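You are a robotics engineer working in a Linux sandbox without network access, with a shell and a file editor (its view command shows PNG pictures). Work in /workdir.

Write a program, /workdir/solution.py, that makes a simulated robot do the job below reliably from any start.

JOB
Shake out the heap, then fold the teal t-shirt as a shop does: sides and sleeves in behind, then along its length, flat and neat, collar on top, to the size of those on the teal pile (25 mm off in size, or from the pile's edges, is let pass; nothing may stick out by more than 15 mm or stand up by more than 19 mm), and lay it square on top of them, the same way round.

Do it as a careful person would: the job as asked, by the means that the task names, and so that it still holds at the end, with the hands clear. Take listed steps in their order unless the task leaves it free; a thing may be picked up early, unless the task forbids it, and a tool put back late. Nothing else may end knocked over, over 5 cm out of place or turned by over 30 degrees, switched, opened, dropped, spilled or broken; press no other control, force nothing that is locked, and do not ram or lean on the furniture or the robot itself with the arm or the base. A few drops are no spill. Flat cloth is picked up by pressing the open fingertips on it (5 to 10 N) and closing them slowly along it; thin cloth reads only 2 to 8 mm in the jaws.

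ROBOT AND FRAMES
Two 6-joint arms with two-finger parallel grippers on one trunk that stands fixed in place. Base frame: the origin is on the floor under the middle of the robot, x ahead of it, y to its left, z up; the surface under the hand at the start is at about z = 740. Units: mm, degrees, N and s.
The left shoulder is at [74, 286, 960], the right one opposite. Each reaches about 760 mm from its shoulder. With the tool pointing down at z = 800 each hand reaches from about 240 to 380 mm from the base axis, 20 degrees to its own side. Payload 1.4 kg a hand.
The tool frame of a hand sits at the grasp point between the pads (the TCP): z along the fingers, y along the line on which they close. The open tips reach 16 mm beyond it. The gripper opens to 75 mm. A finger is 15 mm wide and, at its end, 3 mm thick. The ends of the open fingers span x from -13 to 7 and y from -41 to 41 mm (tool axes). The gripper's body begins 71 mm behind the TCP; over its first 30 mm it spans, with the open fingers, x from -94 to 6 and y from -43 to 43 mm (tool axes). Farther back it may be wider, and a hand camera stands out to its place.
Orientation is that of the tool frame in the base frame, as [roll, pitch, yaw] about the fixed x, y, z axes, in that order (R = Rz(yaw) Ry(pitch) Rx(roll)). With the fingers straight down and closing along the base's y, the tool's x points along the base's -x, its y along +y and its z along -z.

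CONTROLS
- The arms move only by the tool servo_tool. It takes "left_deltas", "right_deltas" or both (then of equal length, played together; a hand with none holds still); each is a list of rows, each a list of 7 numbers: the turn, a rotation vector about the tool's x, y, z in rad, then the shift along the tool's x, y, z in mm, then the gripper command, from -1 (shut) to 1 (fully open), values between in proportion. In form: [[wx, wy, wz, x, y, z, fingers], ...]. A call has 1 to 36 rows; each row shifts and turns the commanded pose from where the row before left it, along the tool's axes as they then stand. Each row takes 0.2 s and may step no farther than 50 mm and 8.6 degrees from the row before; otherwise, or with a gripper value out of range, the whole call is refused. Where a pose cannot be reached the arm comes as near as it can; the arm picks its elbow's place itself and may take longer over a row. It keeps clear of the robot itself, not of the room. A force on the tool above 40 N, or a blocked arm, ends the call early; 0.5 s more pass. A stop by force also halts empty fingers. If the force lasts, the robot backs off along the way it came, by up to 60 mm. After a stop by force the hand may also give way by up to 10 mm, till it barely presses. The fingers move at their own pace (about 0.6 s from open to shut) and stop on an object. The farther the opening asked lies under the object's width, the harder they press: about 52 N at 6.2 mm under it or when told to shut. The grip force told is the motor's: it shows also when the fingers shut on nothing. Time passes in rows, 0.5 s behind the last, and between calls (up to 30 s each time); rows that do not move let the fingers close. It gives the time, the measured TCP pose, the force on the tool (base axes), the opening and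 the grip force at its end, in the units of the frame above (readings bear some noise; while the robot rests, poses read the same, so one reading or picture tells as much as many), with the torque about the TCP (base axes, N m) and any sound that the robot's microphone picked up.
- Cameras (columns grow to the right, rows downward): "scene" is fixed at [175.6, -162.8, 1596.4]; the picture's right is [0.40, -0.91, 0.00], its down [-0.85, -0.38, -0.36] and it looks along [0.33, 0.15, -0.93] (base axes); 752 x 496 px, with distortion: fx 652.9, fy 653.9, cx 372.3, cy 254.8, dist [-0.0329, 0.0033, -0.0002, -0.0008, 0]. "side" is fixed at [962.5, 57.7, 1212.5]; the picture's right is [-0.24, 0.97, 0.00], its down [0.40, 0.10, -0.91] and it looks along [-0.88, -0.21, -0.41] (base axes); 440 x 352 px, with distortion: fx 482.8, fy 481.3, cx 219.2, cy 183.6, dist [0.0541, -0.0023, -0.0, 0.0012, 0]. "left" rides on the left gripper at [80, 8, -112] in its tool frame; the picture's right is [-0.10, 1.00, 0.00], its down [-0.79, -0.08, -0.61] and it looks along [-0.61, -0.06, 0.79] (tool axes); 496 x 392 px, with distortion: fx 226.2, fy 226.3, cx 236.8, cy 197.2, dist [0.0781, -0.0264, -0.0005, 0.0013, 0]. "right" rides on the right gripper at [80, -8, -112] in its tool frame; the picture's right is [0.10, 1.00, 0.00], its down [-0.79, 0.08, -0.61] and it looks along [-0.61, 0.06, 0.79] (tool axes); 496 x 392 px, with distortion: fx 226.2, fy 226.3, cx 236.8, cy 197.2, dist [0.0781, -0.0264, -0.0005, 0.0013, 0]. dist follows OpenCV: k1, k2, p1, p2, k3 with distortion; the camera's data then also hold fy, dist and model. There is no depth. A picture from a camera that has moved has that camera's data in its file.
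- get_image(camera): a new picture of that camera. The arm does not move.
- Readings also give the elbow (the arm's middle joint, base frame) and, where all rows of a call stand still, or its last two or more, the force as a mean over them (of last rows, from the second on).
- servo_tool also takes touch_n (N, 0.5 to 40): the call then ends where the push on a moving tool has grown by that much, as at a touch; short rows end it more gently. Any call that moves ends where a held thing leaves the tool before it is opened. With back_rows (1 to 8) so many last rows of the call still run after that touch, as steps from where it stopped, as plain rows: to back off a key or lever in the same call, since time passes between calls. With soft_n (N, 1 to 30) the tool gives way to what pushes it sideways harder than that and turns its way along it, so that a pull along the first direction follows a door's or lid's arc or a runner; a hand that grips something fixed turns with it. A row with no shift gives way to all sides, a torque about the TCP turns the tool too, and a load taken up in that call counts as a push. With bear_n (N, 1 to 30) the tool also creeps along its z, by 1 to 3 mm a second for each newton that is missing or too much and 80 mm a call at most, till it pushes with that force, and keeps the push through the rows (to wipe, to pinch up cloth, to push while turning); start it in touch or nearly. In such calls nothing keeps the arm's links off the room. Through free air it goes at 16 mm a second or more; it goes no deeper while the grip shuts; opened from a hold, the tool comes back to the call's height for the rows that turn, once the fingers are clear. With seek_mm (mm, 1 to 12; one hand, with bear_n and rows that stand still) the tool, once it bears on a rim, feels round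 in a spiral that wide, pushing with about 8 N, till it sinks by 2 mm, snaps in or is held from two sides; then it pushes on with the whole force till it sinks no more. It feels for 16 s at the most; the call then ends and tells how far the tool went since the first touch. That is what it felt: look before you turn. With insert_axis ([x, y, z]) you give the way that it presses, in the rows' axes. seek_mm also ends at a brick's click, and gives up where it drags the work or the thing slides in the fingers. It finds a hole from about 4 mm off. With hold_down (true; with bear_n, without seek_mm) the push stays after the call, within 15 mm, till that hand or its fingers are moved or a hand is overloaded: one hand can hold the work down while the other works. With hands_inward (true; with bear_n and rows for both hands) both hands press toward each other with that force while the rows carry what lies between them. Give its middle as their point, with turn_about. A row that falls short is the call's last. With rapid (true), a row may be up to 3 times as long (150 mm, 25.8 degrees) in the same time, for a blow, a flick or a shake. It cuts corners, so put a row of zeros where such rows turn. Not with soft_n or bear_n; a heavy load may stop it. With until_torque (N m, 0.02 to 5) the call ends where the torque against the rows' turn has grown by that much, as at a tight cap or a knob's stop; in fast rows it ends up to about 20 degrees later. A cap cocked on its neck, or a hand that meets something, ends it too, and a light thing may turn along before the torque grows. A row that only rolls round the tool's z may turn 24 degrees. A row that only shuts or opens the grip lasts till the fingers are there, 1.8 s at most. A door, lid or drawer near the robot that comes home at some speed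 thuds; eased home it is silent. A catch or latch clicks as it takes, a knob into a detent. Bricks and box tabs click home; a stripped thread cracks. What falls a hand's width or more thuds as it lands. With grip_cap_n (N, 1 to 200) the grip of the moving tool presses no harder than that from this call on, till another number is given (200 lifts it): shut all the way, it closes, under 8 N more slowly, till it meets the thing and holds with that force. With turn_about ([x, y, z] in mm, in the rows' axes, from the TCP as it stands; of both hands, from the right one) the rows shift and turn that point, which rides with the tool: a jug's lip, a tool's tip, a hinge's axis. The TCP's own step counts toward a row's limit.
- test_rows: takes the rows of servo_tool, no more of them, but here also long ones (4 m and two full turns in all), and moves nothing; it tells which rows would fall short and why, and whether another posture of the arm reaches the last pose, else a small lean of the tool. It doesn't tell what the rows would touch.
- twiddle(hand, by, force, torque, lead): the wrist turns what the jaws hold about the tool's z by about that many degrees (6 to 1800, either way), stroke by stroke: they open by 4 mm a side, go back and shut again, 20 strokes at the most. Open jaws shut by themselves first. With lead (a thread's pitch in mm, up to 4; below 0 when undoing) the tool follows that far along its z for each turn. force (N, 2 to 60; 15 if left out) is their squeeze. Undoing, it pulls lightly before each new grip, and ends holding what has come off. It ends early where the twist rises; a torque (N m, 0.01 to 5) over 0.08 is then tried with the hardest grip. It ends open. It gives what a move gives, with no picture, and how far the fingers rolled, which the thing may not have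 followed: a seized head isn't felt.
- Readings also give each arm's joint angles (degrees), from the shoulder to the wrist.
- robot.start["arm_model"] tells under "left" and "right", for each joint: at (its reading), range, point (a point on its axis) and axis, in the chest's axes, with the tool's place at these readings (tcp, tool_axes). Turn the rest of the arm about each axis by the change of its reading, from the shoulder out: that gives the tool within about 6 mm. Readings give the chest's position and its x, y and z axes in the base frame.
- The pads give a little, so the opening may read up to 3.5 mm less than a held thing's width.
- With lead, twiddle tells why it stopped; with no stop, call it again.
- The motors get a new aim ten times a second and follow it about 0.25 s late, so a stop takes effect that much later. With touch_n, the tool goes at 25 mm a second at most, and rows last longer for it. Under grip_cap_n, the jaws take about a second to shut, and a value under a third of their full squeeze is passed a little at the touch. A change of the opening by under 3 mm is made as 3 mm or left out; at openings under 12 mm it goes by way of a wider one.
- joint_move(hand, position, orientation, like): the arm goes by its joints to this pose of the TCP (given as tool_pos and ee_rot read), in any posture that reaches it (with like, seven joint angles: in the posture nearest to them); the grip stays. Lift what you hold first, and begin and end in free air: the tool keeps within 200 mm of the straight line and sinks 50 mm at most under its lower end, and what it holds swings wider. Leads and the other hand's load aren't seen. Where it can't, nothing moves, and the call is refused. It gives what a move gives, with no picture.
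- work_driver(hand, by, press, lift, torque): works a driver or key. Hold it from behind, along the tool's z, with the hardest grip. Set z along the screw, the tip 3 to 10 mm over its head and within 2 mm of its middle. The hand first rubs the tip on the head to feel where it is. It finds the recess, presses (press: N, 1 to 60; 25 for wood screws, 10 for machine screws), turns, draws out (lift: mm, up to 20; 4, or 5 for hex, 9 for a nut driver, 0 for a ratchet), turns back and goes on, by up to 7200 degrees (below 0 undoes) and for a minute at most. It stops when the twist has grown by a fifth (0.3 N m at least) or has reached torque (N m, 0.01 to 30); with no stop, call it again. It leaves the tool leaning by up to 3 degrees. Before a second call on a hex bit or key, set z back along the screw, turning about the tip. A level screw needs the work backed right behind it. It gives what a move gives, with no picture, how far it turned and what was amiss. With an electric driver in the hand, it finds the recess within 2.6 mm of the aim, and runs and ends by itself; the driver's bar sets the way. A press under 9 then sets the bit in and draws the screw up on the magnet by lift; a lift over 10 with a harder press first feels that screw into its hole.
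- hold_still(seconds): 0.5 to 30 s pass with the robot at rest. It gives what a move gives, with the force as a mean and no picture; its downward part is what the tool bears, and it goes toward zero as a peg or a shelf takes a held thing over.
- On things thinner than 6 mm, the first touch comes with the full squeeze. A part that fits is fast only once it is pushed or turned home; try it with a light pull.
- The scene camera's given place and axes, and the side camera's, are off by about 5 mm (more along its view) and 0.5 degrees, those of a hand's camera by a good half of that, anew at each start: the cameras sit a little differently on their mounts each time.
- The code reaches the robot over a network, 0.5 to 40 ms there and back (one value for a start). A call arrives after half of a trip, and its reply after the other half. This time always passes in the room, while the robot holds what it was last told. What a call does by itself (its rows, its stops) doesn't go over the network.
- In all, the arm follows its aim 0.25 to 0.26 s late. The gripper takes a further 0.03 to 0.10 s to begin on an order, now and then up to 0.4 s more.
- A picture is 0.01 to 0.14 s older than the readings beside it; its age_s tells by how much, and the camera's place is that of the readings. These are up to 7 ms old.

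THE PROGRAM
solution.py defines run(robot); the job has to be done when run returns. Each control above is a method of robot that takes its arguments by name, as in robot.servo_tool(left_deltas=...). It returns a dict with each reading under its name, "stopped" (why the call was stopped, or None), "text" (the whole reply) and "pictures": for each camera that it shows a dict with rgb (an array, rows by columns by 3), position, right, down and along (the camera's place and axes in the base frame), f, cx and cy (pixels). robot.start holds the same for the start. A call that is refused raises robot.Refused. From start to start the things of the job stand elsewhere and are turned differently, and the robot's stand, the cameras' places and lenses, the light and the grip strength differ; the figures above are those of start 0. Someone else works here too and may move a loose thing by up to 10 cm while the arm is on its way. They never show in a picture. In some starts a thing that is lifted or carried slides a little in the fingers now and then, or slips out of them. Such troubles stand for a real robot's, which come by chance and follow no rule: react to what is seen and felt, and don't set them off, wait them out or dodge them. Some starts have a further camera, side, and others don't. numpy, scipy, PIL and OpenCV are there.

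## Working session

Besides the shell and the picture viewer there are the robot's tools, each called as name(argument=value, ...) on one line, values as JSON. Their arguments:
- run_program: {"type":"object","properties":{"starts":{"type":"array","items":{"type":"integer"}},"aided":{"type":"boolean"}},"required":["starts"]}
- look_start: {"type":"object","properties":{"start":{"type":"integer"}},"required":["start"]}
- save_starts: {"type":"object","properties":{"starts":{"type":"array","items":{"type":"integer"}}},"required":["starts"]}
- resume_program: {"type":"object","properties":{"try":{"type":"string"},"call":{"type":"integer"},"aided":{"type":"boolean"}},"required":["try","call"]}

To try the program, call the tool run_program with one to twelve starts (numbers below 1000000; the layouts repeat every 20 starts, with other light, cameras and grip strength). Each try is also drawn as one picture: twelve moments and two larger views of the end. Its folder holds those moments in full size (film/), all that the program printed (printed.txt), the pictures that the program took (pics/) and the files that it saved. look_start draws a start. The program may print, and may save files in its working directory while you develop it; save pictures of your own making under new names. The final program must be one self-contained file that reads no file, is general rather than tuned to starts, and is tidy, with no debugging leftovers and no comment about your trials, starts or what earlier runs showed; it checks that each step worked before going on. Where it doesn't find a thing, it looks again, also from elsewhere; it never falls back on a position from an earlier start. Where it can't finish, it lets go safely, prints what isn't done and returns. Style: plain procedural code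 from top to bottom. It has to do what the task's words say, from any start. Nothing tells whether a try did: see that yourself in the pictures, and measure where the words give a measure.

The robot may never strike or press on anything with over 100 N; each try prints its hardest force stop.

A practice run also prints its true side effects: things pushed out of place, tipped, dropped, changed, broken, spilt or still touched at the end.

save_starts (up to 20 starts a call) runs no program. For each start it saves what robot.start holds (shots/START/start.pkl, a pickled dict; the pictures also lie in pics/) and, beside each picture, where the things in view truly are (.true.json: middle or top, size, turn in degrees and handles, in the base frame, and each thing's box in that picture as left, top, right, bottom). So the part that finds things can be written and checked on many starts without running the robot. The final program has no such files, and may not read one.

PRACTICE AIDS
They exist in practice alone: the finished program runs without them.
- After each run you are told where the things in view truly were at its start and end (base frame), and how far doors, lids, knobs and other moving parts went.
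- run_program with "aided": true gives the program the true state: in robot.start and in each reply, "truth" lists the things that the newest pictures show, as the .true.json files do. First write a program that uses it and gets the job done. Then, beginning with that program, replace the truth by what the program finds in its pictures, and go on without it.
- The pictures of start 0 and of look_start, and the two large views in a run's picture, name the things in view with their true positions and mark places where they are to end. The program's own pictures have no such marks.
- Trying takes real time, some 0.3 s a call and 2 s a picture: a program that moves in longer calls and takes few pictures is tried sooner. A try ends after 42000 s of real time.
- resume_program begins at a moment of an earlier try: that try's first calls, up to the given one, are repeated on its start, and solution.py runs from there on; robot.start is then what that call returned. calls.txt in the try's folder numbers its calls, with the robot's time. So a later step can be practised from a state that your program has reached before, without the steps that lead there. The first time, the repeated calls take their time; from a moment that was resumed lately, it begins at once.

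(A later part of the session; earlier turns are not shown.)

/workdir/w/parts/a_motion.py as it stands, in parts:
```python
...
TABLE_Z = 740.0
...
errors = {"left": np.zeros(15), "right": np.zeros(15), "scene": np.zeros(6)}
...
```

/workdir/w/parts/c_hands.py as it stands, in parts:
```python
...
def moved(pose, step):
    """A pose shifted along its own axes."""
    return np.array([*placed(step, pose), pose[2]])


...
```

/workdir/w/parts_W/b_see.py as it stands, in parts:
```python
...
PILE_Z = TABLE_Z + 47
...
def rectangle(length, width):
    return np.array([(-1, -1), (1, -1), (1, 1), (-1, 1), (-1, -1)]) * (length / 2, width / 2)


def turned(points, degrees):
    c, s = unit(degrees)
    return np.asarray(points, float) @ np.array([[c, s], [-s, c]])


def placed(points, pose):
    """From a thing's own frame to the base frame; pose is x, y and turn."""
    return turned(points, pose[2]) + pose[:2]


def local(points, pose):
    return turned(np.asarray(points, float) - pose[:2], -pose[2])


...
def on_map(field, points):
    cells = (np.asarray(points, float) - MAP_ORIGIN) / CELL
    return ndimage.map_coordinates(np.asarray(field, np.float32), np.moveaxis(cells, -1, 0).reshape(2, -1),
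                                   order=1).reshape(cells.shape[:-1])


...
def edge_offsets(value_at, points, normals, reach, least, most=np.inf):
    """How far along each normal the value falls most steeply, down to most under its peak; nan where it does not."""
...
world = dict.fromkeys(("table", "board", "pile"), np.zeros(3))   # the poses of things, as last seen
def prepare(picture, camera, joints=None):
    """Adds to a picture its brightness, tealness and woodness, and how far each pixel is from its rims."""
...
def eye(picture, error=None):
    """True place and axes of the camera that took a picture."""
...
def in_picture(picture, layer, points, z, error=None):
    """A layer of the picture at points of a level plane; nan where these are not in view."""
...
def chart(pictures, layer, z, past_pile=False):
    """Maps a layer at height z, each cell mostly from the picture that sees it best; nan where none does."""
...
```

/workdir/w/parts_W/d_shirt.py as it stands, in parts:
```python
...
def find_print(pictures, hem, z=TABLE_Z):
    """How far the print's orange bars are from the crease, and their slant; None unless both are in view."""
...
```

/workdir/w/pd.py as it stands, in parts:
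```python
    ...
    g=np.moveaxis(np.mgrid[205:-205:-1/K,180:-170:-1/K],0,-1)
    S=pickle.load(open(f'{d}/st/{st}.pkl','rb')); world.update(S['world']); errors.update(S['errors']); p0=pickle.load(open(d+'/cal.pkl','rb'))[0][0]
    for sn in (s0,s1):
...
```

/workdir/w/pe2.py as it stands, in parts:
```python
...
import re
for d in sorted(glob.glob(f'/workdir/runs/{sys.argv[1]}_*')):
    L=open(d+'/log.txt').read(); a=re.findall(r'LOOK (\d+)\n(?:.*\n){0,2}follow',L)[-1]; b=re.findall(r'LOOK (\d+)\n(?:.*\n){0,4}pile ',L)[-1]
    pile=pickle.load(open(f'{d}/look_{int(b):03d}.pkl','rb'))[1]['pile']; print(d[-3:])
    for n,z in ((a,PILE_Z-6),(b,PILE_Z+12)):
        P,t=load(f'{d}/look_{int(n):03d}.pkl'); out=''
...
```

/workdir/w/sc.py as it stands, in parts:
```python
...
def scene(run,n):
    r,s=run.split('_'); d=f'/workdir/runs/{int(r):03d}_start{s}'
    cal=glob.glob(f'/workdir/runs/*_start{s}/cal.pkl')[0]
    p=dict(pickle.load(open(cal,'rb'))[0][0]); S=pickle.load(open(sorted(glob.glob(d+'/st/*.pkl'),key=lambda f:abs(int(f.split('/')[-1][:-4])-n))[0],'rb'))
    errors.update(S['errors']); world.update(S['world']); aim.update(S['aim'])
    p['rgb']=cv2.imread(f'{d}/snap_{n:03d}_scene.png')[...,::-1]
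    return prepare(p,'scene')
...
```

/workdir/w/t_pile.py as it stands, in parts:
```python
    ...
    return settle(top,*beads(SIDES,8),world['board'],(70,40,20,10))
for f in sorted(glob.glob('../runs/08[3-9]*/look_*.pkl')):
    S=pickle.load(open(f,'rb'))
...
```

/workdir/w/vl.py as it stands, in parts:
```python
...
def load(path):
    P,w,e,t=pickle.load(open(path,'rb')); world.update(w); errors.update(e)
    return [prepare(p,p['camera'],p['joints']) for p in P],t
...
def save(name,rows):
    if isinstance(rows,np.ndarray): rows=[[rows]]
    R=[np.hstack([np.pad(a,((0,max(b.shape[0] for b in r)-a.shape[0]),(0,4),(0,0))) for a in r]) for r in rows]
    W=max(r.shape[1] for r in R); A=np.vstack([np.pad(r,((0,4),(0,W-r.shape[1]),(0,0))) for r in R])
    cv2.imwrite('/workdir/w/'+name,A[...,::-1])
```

```bash
cd /workdir/w; cat > ps2.py <<'E'
"""scene snapshots: bare pile, before and after the pats; and the packet on the table, same scale"""
from vl import *
import re
rows=[[],[],[]]
for d in sorted(glob.glob(f'/workdir/runs/{sys.argv[1]}_*')):
    L=open(d+'/log.txt').read()
    if 'MARK pat_flat' not in L: continue
    st=int(re.findall(r'MARK stack (\d+)',L)[-1]); pf=int(re.findall(r'MARK pat_flat (\d+)',L)[-1]); a=int(re.findall(r'LOOK (\d+)\n(?:.*\n){0,2}follow',L)[-1])
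    pk=np.array(re.findall(r'LOOK \d+\n(?:.*\n){0,2}follow \[.*?\] \[(.*?)\]',L)[-1].split(),float)
    sn=sorted(int(f[-13:-10]) for f in glob.glob(d+'/snap_*_scene.png'))
    p0=next(P[0] for f in sorted(glob.glob(d+'/look_*.pkl')) for P in [pickle.load(open(f,'rb'))[0]] if P[0]['camera']=='scene')
    K=0.72; g=np.moveaxis(np.mgrid[225:-215:-1/K,185:-185:-1/K],0,-1)
    def fin(m,txt):
        m=(np.nan_to_num(m).clip(0,9)**0.8*255).clip(0,255).astype(np.uint8).copy(); cv2.rectangle(m,(int(42*K),int(39*K)),(int(328*K),int(411*K)),(255,0,0),1); cv2.putText(m,txt,(4,14),0,.5,(0,0,255)); return m
    P,t=load(f'{d}/look_{a:03d}.pkl'); c=chart(P,'colour',TABLE_Z+14); w=placed(g+(186,0),pk)
    rows[0].append(fin(np.dstack([on_map(np.nan_to_num(c[...,k]),w) for k in range(3)]),d[-3:]))
    S=pickle.load(open(f'{d}/st/{st}.pkl','rb')); world.update(S['world']); errors.update(S['errors']); pile=world['pile']
    for i,n in enumerate((min(n for n in sn if n>a),max(n for n in sn if n<=st),max(n for n in sn if n<=pf))):
        p=prepare({**p0,'rgb':cv2.imread(f'{d}/snap_{n:03d}_scene.png')[...,::-1]},'scene'); z=PILE_Z+(12 if i else -6); o=[]
        if i: rows[i].append(fin(in_picture(p,'colour',placed(g,pile),z),str(n)))
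        for sgn in (1,-1):
            pts=np.c_[(-160,-110,-50,0,50,100,125),[143*sgn]*7].astype(float)
            o.append(edge_offsets(lambda q:in_picture(p,'teal',q,z),placed(pts,pile),turned([(0,sgn)]*7,pile[2]),30,.3))
        print(d[-3:],n,local(eye(p)[0][:2],pile).round(),'L',o[0],'R',o[1],'sum',o[0]+o[1])
save('o.png',rows)
E
python3 ps2.py 093
```

```text
300 777 [-155. -159.] L [ 2. -1. -2. -1.  1.  1.  0.] R [-17. -15. -10.  -5.  -2.   3.   5.] sum [-15. -16. -12.  -6.  -1.   4.   5.]
300 814 [-155. -159.] L [-4. -6. -4. -3. -2. -5. -8.] R [-1.  0. -2. -2.  1.  3.  2.] sum [-5. -6. -6. -5. -1. -2. -6.]
300 834 [-155. -159.] L [-5. -5.  1.  4.  5.  1. -2.] R [1. 3. 1. 2. 3. 6. 6.] sum [-4. -2.  2.  6.  8.  7.  4.]
304 352 [61. 87.] L [-14. -14. -14. -11. -11.  -9.  -9.] R [-2. -3. -2. -1.  3.  6.  7.] sum [-16. -17. -16. -12.  -8.  -3.  -2.]
304 389 [61. 87.] L [-11.  -9.  -7.  -6.  -6.  -7.  -8.] R [ 5. 10. 11. 12. 12.  7.  7.] sum [-6.  1.  4.  6.  6.  0. -1.]
304 409 [61. 87.] L [-11.  -7.  -3.  -2.  -1.  -3.  -4.] R [ 4.  9. 10. 13. 13.  9.  8.] sum [-7.  2.  7. 11. 12.  6.  4.]
306 355 [-150.  129.] L [ 0. -1. -2. -1. -1. -1. -1.] R [-15. -15. -13. -10.  -6.  -1.  -1.] sum [-15. -16. -15. -11.  -7.  -2.  -2.]
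306 392 [-150.  129.] L [-5. -4. -4. -1.  1.  3.  0.] R [ 2.  0.  2.  2.  6. 10. 10.] sum [-3. -4. -2.  1.  7. 13. 10.]
306 412 [-150.  129.] L [-4. -3. -3. -3.  1.  3.  3.] R [ 3.  3.  5.  6.  8. 14. 15.] sum [-1.  0.  2.  3.  9. 17. 18.]
308 349 [  72. -192.] L [-13. -14. -12.  -9.  -6.  -4.  -4.] R [-2. -2.  1.  3.  6.  8. 10.] sum [-15. -16. -11.  -6.   0.   4.   6.]
308 386 [  72. -192.] L [-9. -5. -1. -4. -4. -6. -7.] R [-1.  2.  6. 10. 14. 16. 19.] sum [-10.  -3.   5.   6.  10.  10.  12.]
308 406 [  72. -192.] L [-9. -5. -1.  2.  4. -1. -5.] R [-2.  4.  7. 12. 17. 18. 20.] sum [-11.  -1.   6.  14.  21.  17.  15.]
309 359 [ 75. -40.] L [-2. -4. -6. -5. -3. -4. -4.] R [-12. -11.  -8.  -2.   2.   7.   8.] sum [-14. -15. -14.  -7.  -1.   3.   4.]
309 396 [ 75. -40.] L [-7. -5. -8. -8. -4. -5. -8.] R [13. 18. 17. 17. 16. 18. 20.] sum [ 6. 13.  9.  9. 12. 13. 12.]
309 416 [ 75. -40.] L [-7. -4. -7.  0.  1.  2. -2.] R [13. 19. 18. 18. 17. 18. 21.] sum [ 6. 15. 11. 18. 18. 20. 19.]
311 351 [-118. -171.] L [ -9. -10.  -9.  -7.  -3.  -2.  -2.] R [-7. -7. -4. -1.  1.  4.  5.] sum [-16. -17. -13.  -8.  -2.   2.   3.]
311 388 [-118. -171.] L [-5. -2.  1.  4.  6.  3. -1.] R [-3.  1.  3.  6.  8. 10.  8.] sum [-8. -1.  4. 10. 14. 13.  7.]
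311 408 [-118. -171.] L [-6. -1.  4.  7. 10.  7.  0.] R [-2.  3.  5.  9. 11. 12. 10.] sum [-8.  2.  9. 16. 21. 19. 10.]
313 571 [-113. -156.] L [-14. -14. -12.  -9.  -5.  -4.  -4.] R [-3. -4. -4. -3. -1.  1.  2.] sum [-17. -18. -16. -12.  -6.  -3.  -2.]
313 608 [-113. -156.] L [-4.  1.  9. 13. 12.  8.  7.] R [ 1.  3.  3.  6. 10. 13. 12.] sum [-3.  4. 12. 19. 22. 21. 19.]
313 628 [-113. -156.] L [ 0.  5. 13. 17. 13. 10. 10.] R [ 0.  3.  3.  8. 13. 15. 16.] sum [ 0.  8. 16. 25. 26. 25. 26.]
```

View /workdir/w/o.png

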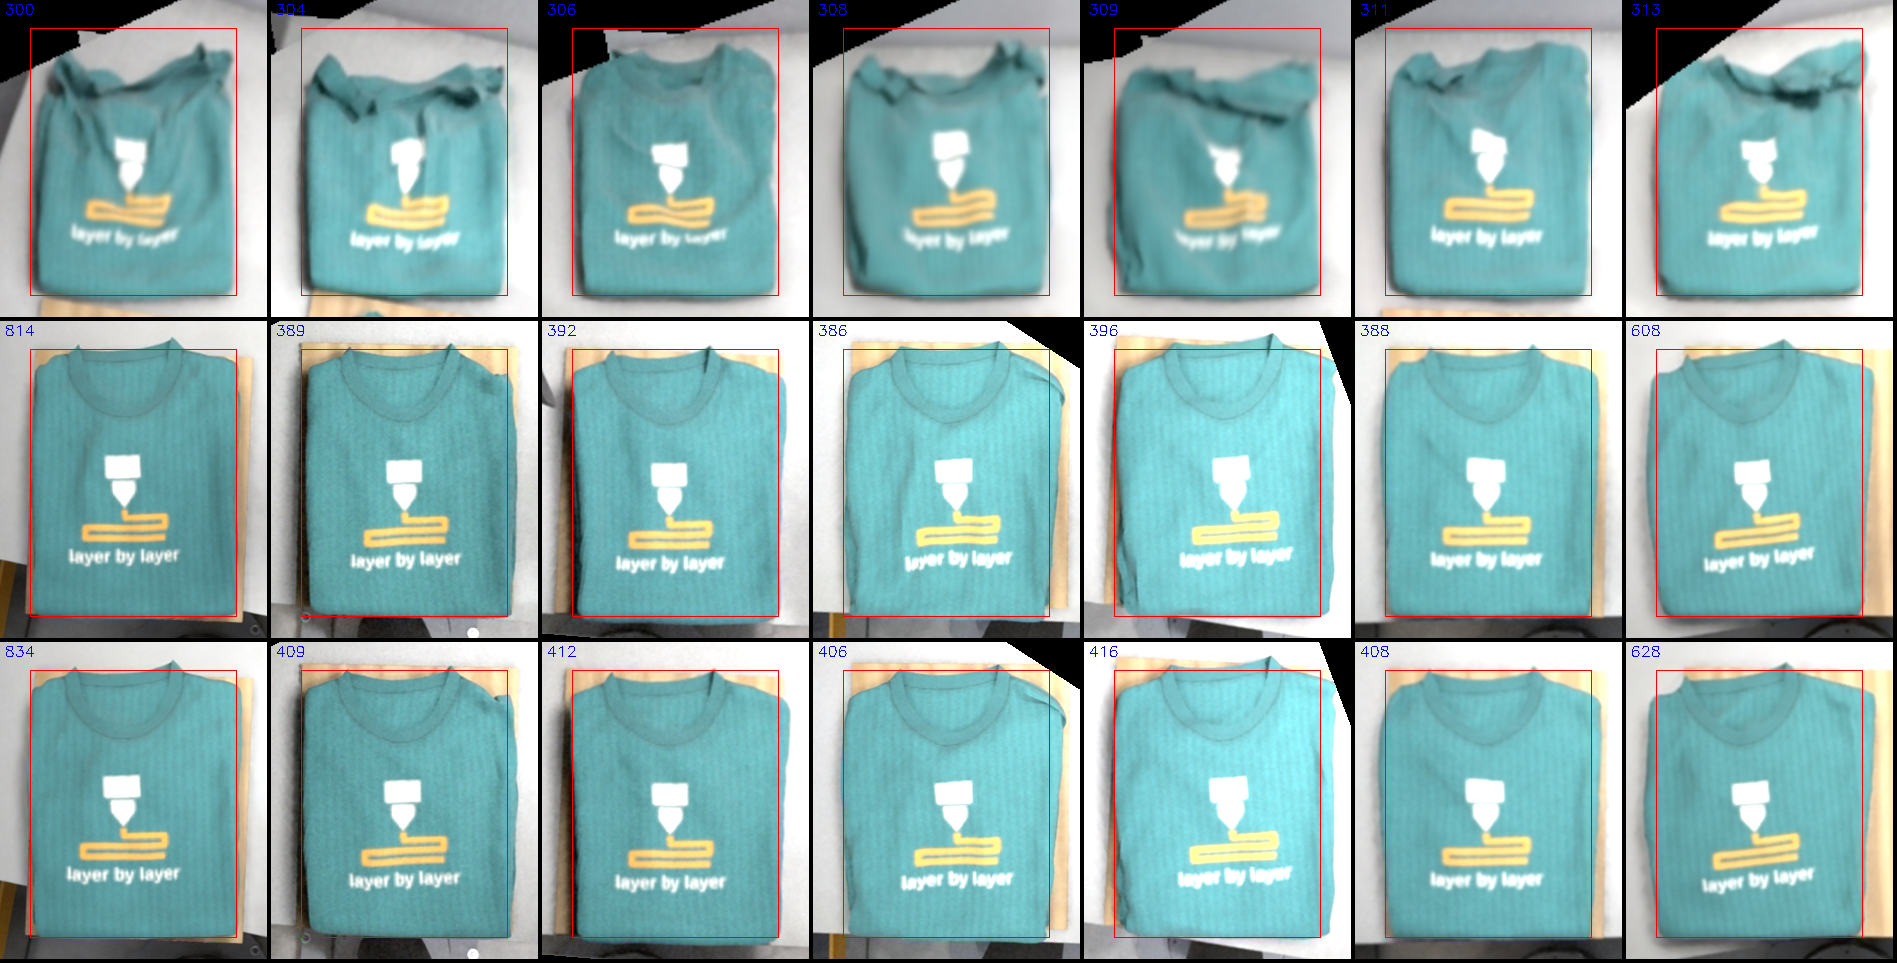

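```bash
cd /workdir/w; cat > pm.py <<'E'
"""size of the shirt on the pile by the scene camera: min-area rectangle; bare pile for comparison"""
from vl import *
import re,types,d_shirt
d_shirt.devrun=types.SimpleNamespace(keep=lambda *a:0)
for d in sorted(glob.glob(f'/workdir/runs/{sys.argv[1]}_*')):
    L=open(d+'/log.txt').read()
    if 'MARK pat_flat' not in L: continue
    st=int(re.findall(r'MARK stack (\d+)',L)[-1]); pf=int(re.findall(r'MARK pat_flat (\d+)',L)[-1]); a=int(re.findall(r'LOOK (\d+)\n(?:.*\n){0,2}follow',L)[-1])
    sn=sorted(int(f[-13:-10]) for f in glob.glob(d+'/snap_*_scene.png'))
    p0=next(P[0] for f in sorted(glob.glob(d+'/look_*.pkl')) for P in [pickle.load(open(f,'rb'))[0]] if P[0]['camera']=='scene')
    S=pickle.load(open(f'{d}/st/{st}.pkl','rb')); world.update(S['world']); errors.update(S['errors']); pile=world['pile']
    g=np.moveaxis(np.mgrid[-225:226,-190:191],0,-1).astype(float)
    for i,n in enumerate((min(n for n in sn if n>a),*(n for n in sn if st<n<=pf))):
        p=prepare({**p0,'rgb':cv2.imread(f'{d}/snap_{n:03d}_scene.png')[...,::-1]},'scene'); z=PILE_Z+(12 if i else -8)
        m=np.where(g[...,0]>140,in_picture(p,'teal',placed(g,pile),z-(10 if i else 0)),in_picture(p,'teal',placed(g,pile),z))>0.6
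        lab,_=ndimage.label(ndimage.binary_opening(m,iterations=2)); m=lab==1+np.bincount(lab.ravel())[1:].argmax(); q=g[m]
        t=min(np.arange(-12,12.1,.5),key=lambda t:np.ptp(turned(q[::3],-t),axis=0).prod())
        print(d[-3:],n,'size',np.ptp(turned(q,-t),axis=0).round(),'turn',t,'beyond far,left,near,right',np.r_[q.max(0),-q.min(0)]-(186,143,186,143),'print',d_shirt.find_print([p],d_shirt.moved(pile,(64,0))-(0,0,90),PILE_Z-(0 if i else 22)))
E
python3 pm.py 093; cd ..; python3 - <<'E'
import glob,re,numpy as np
for d in sorted(glob.glob('runs/0[789]*')):
    try: L=open(d+'/log.txt').read()
    except: continue
    for m in re.finditer(r'^packet \[(.*?)\] (\S+) \S+ (\[\[.*\]\])',L,flags=re.M):
        s=np.array(eval(m[3])).T; b=np.abs(s)-np.median(np.abs(s),axis=0); print(d[5:],m[1].split()[0],m[2],'w',np.median(np.ptp(s,axis=1)),'ptp',np.ptp(s,axis=0).max(),'bulge',b.max(),b.min())
E
```

```text
300 777 size [357. 291.] turn -1.0 beyond far,left,near,right [-11.   2.  -3.   4.] print (86.0, -0.03050065876152903)
300 834 size [387. 296.] turn 0.0 beyond far,left,near,right [15.  5.  0.  5.] print (108.0, 0.007707509881422323)
304 352 size [363. 284.] turn -1.5 beyond far,left,near,right [-6. -9. -3.  7.] print (88.0, 0.00830039525691645)
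304 409 size [378. 298.] turn 0.0 beyond far,left,near,right [ 6. -1.  0. 13.] print (104.0, 0.0650810429880186)
306 355 size [357. 285.] turn -1.5 beyond far,left,near,right [-11.   0.  -4.  -1.] print (86.0, -0.025164690382082633)
306 412 size [384. 304.] turn 0.0 beyond far,left,near,right [ 2.  4. 10. 14.] print (106.5, -7.047216349685374e-05)
308 349 size [363. 292.] turn -0.5 beyond far,left,near,right [-4. -3. -5.  9.] print (89.0, 0.026416337285901672)
308 406 size [385. 307.] turn -2.5 beyond far,left,near,right [ 7.  3.  8. 21.] print (108.5, 0.016314305849189404)
309 359 size [366. 290.] turn -3.0 beyond far,left,near,right [-1. -3. -3.  8.] print (90.0, -0.027075098814229336)
309 416 size [392. 309.] turn -0.5 beyond far,left,near,right [20.  2.  0. 22.] print (109.0, 0.05731225296442622)
311 351 size [359. 289.] turn 0.5 beyond far,left,near,right [-10.  -2.  -3.   4.] print (87.0, -5.815911561235436e-16)
311 408 size [380. 306.] turn -1.0 beyond far,left,near,right [ 5.  8.  4. 12.] print (104.0, 0.018254702436015343)
313 571 size [357. 283.] turn 0.0 beyond far,left,near,right [-11.  -4.  -4.   1.] print (87.0, 0.022002635046112513)
313 628 size [388. 313.] turn -2.5 beyond far,left,near,right [10. 16.  2. 16.] print (103.0, 0.12424242424242393)
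084_start180 440. 117.0 w 288.0 ptp 13 bulge 4.0 -10.0
084_start199 378.9 100.0 w 277.5 ptp 17 bulge 3.0 -14.5
084_start199 620.7 99.5 w 284.5 ptp 21 bulge 6.0 -15.0
085_start203 430.4 98.0 w 284.0 ptp 18 bulge 5.0 -14.5
085_start203 447.1 97.0 w 281.0 ptp 17 bulge 4.5 -13.5
085_start203 626.7 95.5 w 282.5 ptp 27 bulge 4.5 -22.5
085_start213 350.9 104.5 w 302.5 ptp 21 bulge 8.0 -13.0
085_start213 615.3 103.0 w 302.0 ptp 19 bulge 6.5 -12.5
089_start224 413.3 98.5 w 300.5 ptp 28 bulge 4.0 -25.5
089_start224 620.6 93.5 w 298.0 ptp 23 bulge 8.0 -19.5
089_start232 408.8 100.5 w 287.5 ptp 19 bulge 4.5 -14.5
089_start232 621.7 95.0 w 287.0 ptp 19 bulge 4.0 -16.0
090_start251 382.8 102.0 w 318.5 ptp 30 bulge 8.5 -21.5
090_start251 382.8 102.0 w 318.0 ptp 31 bulge 9.0 -22.0
091_start243 419. 106.5 w 286.0 ptp 25 bulge 5.5 -19.5
091_start243 625.5 104.0 w 285.0 ptp 16 bulge 5.0 -11.0
091_start254 378.7 100.0 w 281.0 ptp 20 bulge 10.0 -11.0
091_start254 619.7 97.5 w 279.0 ptp 14 bulge 3.0 -12.0
092_start176 375. 97.0 w 294.0 ptp 16 bulge 3.0 -13.0
092_start176 612.4 91.0 w 294.0 ptp 16 bulge 4.0 -14.0
092_start176 371.2 97.0 w 294.0 ptp 25 bulge 17.0 -8.5
092_start176 614. 95.0 w 295.5 ptp 12 bulge 4.0 -10.0
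092_start261 387.5 97.0 w 294.0 ptp 15 bulge 5.5 -9.5
092_start261 619.2 89.0 w 297.5 ptp 16 bulge 4.0 -12.0
092_start267 376.4 101.0 w 291.5 ptp 13 bulge 7.5 -9.0
092_start267 612. 97.0 w 292.5 ptp 13 bulge 5.0 -8.5
092_start274 396.9 97.0 w 281.5 ptp 28 bulge 11.5 -18.0
092_start274 625.5 92.0 w 284.0 ptp 21 bulge 3.5 -17.5
092_start278 381.4 99.0 w 297.5 ptp 22 bulge 4.0 -18.0
092_start278 614.5 93.0 w 296.5 ptp 23 bulge 4.0 -19.0
092_start278 364. 102.5 w 300.0 ptp 22 bulge 10.5 -11.5
092_start278 365.2 102.5 w 300.5 ptp 21 bulge 8.5 -12.5
092_start278 613.2 101.0 w 294.0 ptp 13 bulge 5.0 -8.0
092_start282 365.8 99.0 w 284.0 ptp 14 bulge 7.5 -12.0
092_start282 615. 91.0 w 286.0 ptp 19 bulge 5.0 -17.5
093_start300 431.9 97.5 w 277.0 ptp 27 bulge 7.5 -19.5
093_start300 619. 96.0 w 278.0 ptp 29 bulge 7.0 -22.5
093_start300 617.8 96.0 w 280.0 ptp 32 bulge 6.5 -25.5
093_start300 425.3 96.5 w 268.5 ptp 24 bulge 2.0 -22.0
093_start300 621.6 96.0 w 272.5 ptp 16 bulge 3.5 -12.5
093_start304 377.7 98.0 w 278.0 ptp 11 bulge 3.5 -7.5
093_start304 618.6 90.0 w 277.0 ptp 10 bulge 4.0 -8.0
093_start306 368.5 99.0 w 268.5 ptp 17 bulge 10.0 -12.0
093_start306 621. 93.0 w 275.0 ptp 14 bulge 5.5 -10.0
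093_start308 401.1 97.0 w 282.5 ptp 20 bulge 4.0 -16.5
093_start308 618.6 91.5 w 277.0 ptp 17 bulge 5.0 -12.0
093_start309 380.1 100.0 w 278.5 ptp 15 bulge 4.0 -11.0
093_start309 623. 92.0 w 275.5 ptp 20 bulge 10.0 -13.0
093_start311 366.4 104.0 w 277.0 ptp 7 bulge 4.0 -4.0
093_start311 624.5 99.5 w 274.0 ptp 9 bulge 5.0 -4.0
093_start313 359.8 99.0 w 280.0 ptp 11 bulge 5.5 -7.0
093_start313 622.1 98.0 w 284.0 ptp 12 bulge 3.5 -8.5
```

```bash
cd /workdir; ls; ls w; wc -l w/parts/*; cat w/ed.py
```

```text
pics
runs
shots
solution.py
start0
w
__pycache__
body.pkl
build.py
buildlog.py
cal0.png
cal1.py
cal13.png
cal19.png
cal3.png
cal4.png
cal7.png
cal9.pkl
cal_20.pkl
cal_21.pkl
cal_22.pkl
cal_24.pkl
cal_25.pkl
cal_27.pkl
cal_29.pkl
cal_32.pkl
cal_33.pkl
cal_34.pkl
cal_38.pkl
cal_39.pkl
caps.py
chain.py
clash_in.pkl
cu.py
dev.py
devlog.py
devrun.py
dp.py
drv_full.py
drv_last.py
drv_probe.py
drv_six.py
e1.py
ed.py
fake.py
ff.py
fin.py
fs.py
ft.py
hc.py
head.txt
hm.py
jo10.pkl
jo9.pkl
kin.py
layouts.pkl
lg.py
lk.py
m_scene0.png
m_scene1.png
m_side.png
mk.py
mont.py
ms.sh
o.png
o1
o2
o2.png
o3.png
parts
parts_A
parts_B
parts_C
parts_D
parts_E
parts_F
parts_G
parts_H
parts_I
parts_J
parts_K
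parts_L
parts_M
parts_N
parts_O
parts_P
parts_Q
parts_R
parts_S
parts_S2
parts_T
parts_U
parts_V
parts_W
pb.py
pc.py
pd.py
pe.py
pe2.py
pf.py
pinches.py
pk.py
pl.py
pm.py
probe.py
ps.py
ps2.py
rad.npy
raw.py
rec_start40.pkl
rec_start46.pkl
sc.py
seg.sh
sight.pkl
sl.sh
sn.py
sp.py
sum.sh
surv.py
surv2.py
t.png
t1.py
t2.py
t3.py
t4.py
t5.py
t6.py
t7.py
t8.py
t9.py
t_bed.py
t_body.py
t_cal.py
t_chk.py
t_ez.py
t_ez2.py
t_fake.py
t_fr.py
t_jo.py
t_jo2.py
t_jo3.py
t_jo4.py
t_jo5.py
t_jo6.py
t_jo7.py
t_jo8.py
t_lay.py
t_m.py
t_ov.py
t_pile.py
t_pk.py
t_pr.py
t_push.py
t_r2.py
t_sl.py
tail.txt
tc.py
tc.sh
tm.py
tr.py
u.py
v.png
v.py
v1.png
v1.py
v2.png
v2.py
v3.py
v4.py
v5.py
v6.py
vl.py
      0 w/parts/__pycache__
    201 w/parts/a_motion.py
    313 w/parts/b_see.py
    287 w/parts/c_hands.py
    685 w/parts/d_shirt.py
   1486 total
import re
def sub(f,a,b,n=1):
    s=open(f).read(); assert s.count(a)>=1,(f,a); open(f,'w').write(s.replace(a,b) if n==0 else s.replace(a,b,n))
def fn(f,name,text):
    s=open(f).read(); m=re.search(r'^def %s\(.*?(\n\n\n|\Z)'%name,s,flags=re.S|re.M); assert m,(f,name)
    open(f,'w').write(s[:m.start()]+(text.strip('\n')+('\n\n\n' if m.end()<len(s) else '\n') if text else '')+s[m.end():])
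A,B,C,D=['/workdir/w/parts/'+n+'.py' for n in('a_motion','b_see','c_hands','d_shirt')]wc: w/parts/__pycache__: Is a directory
```

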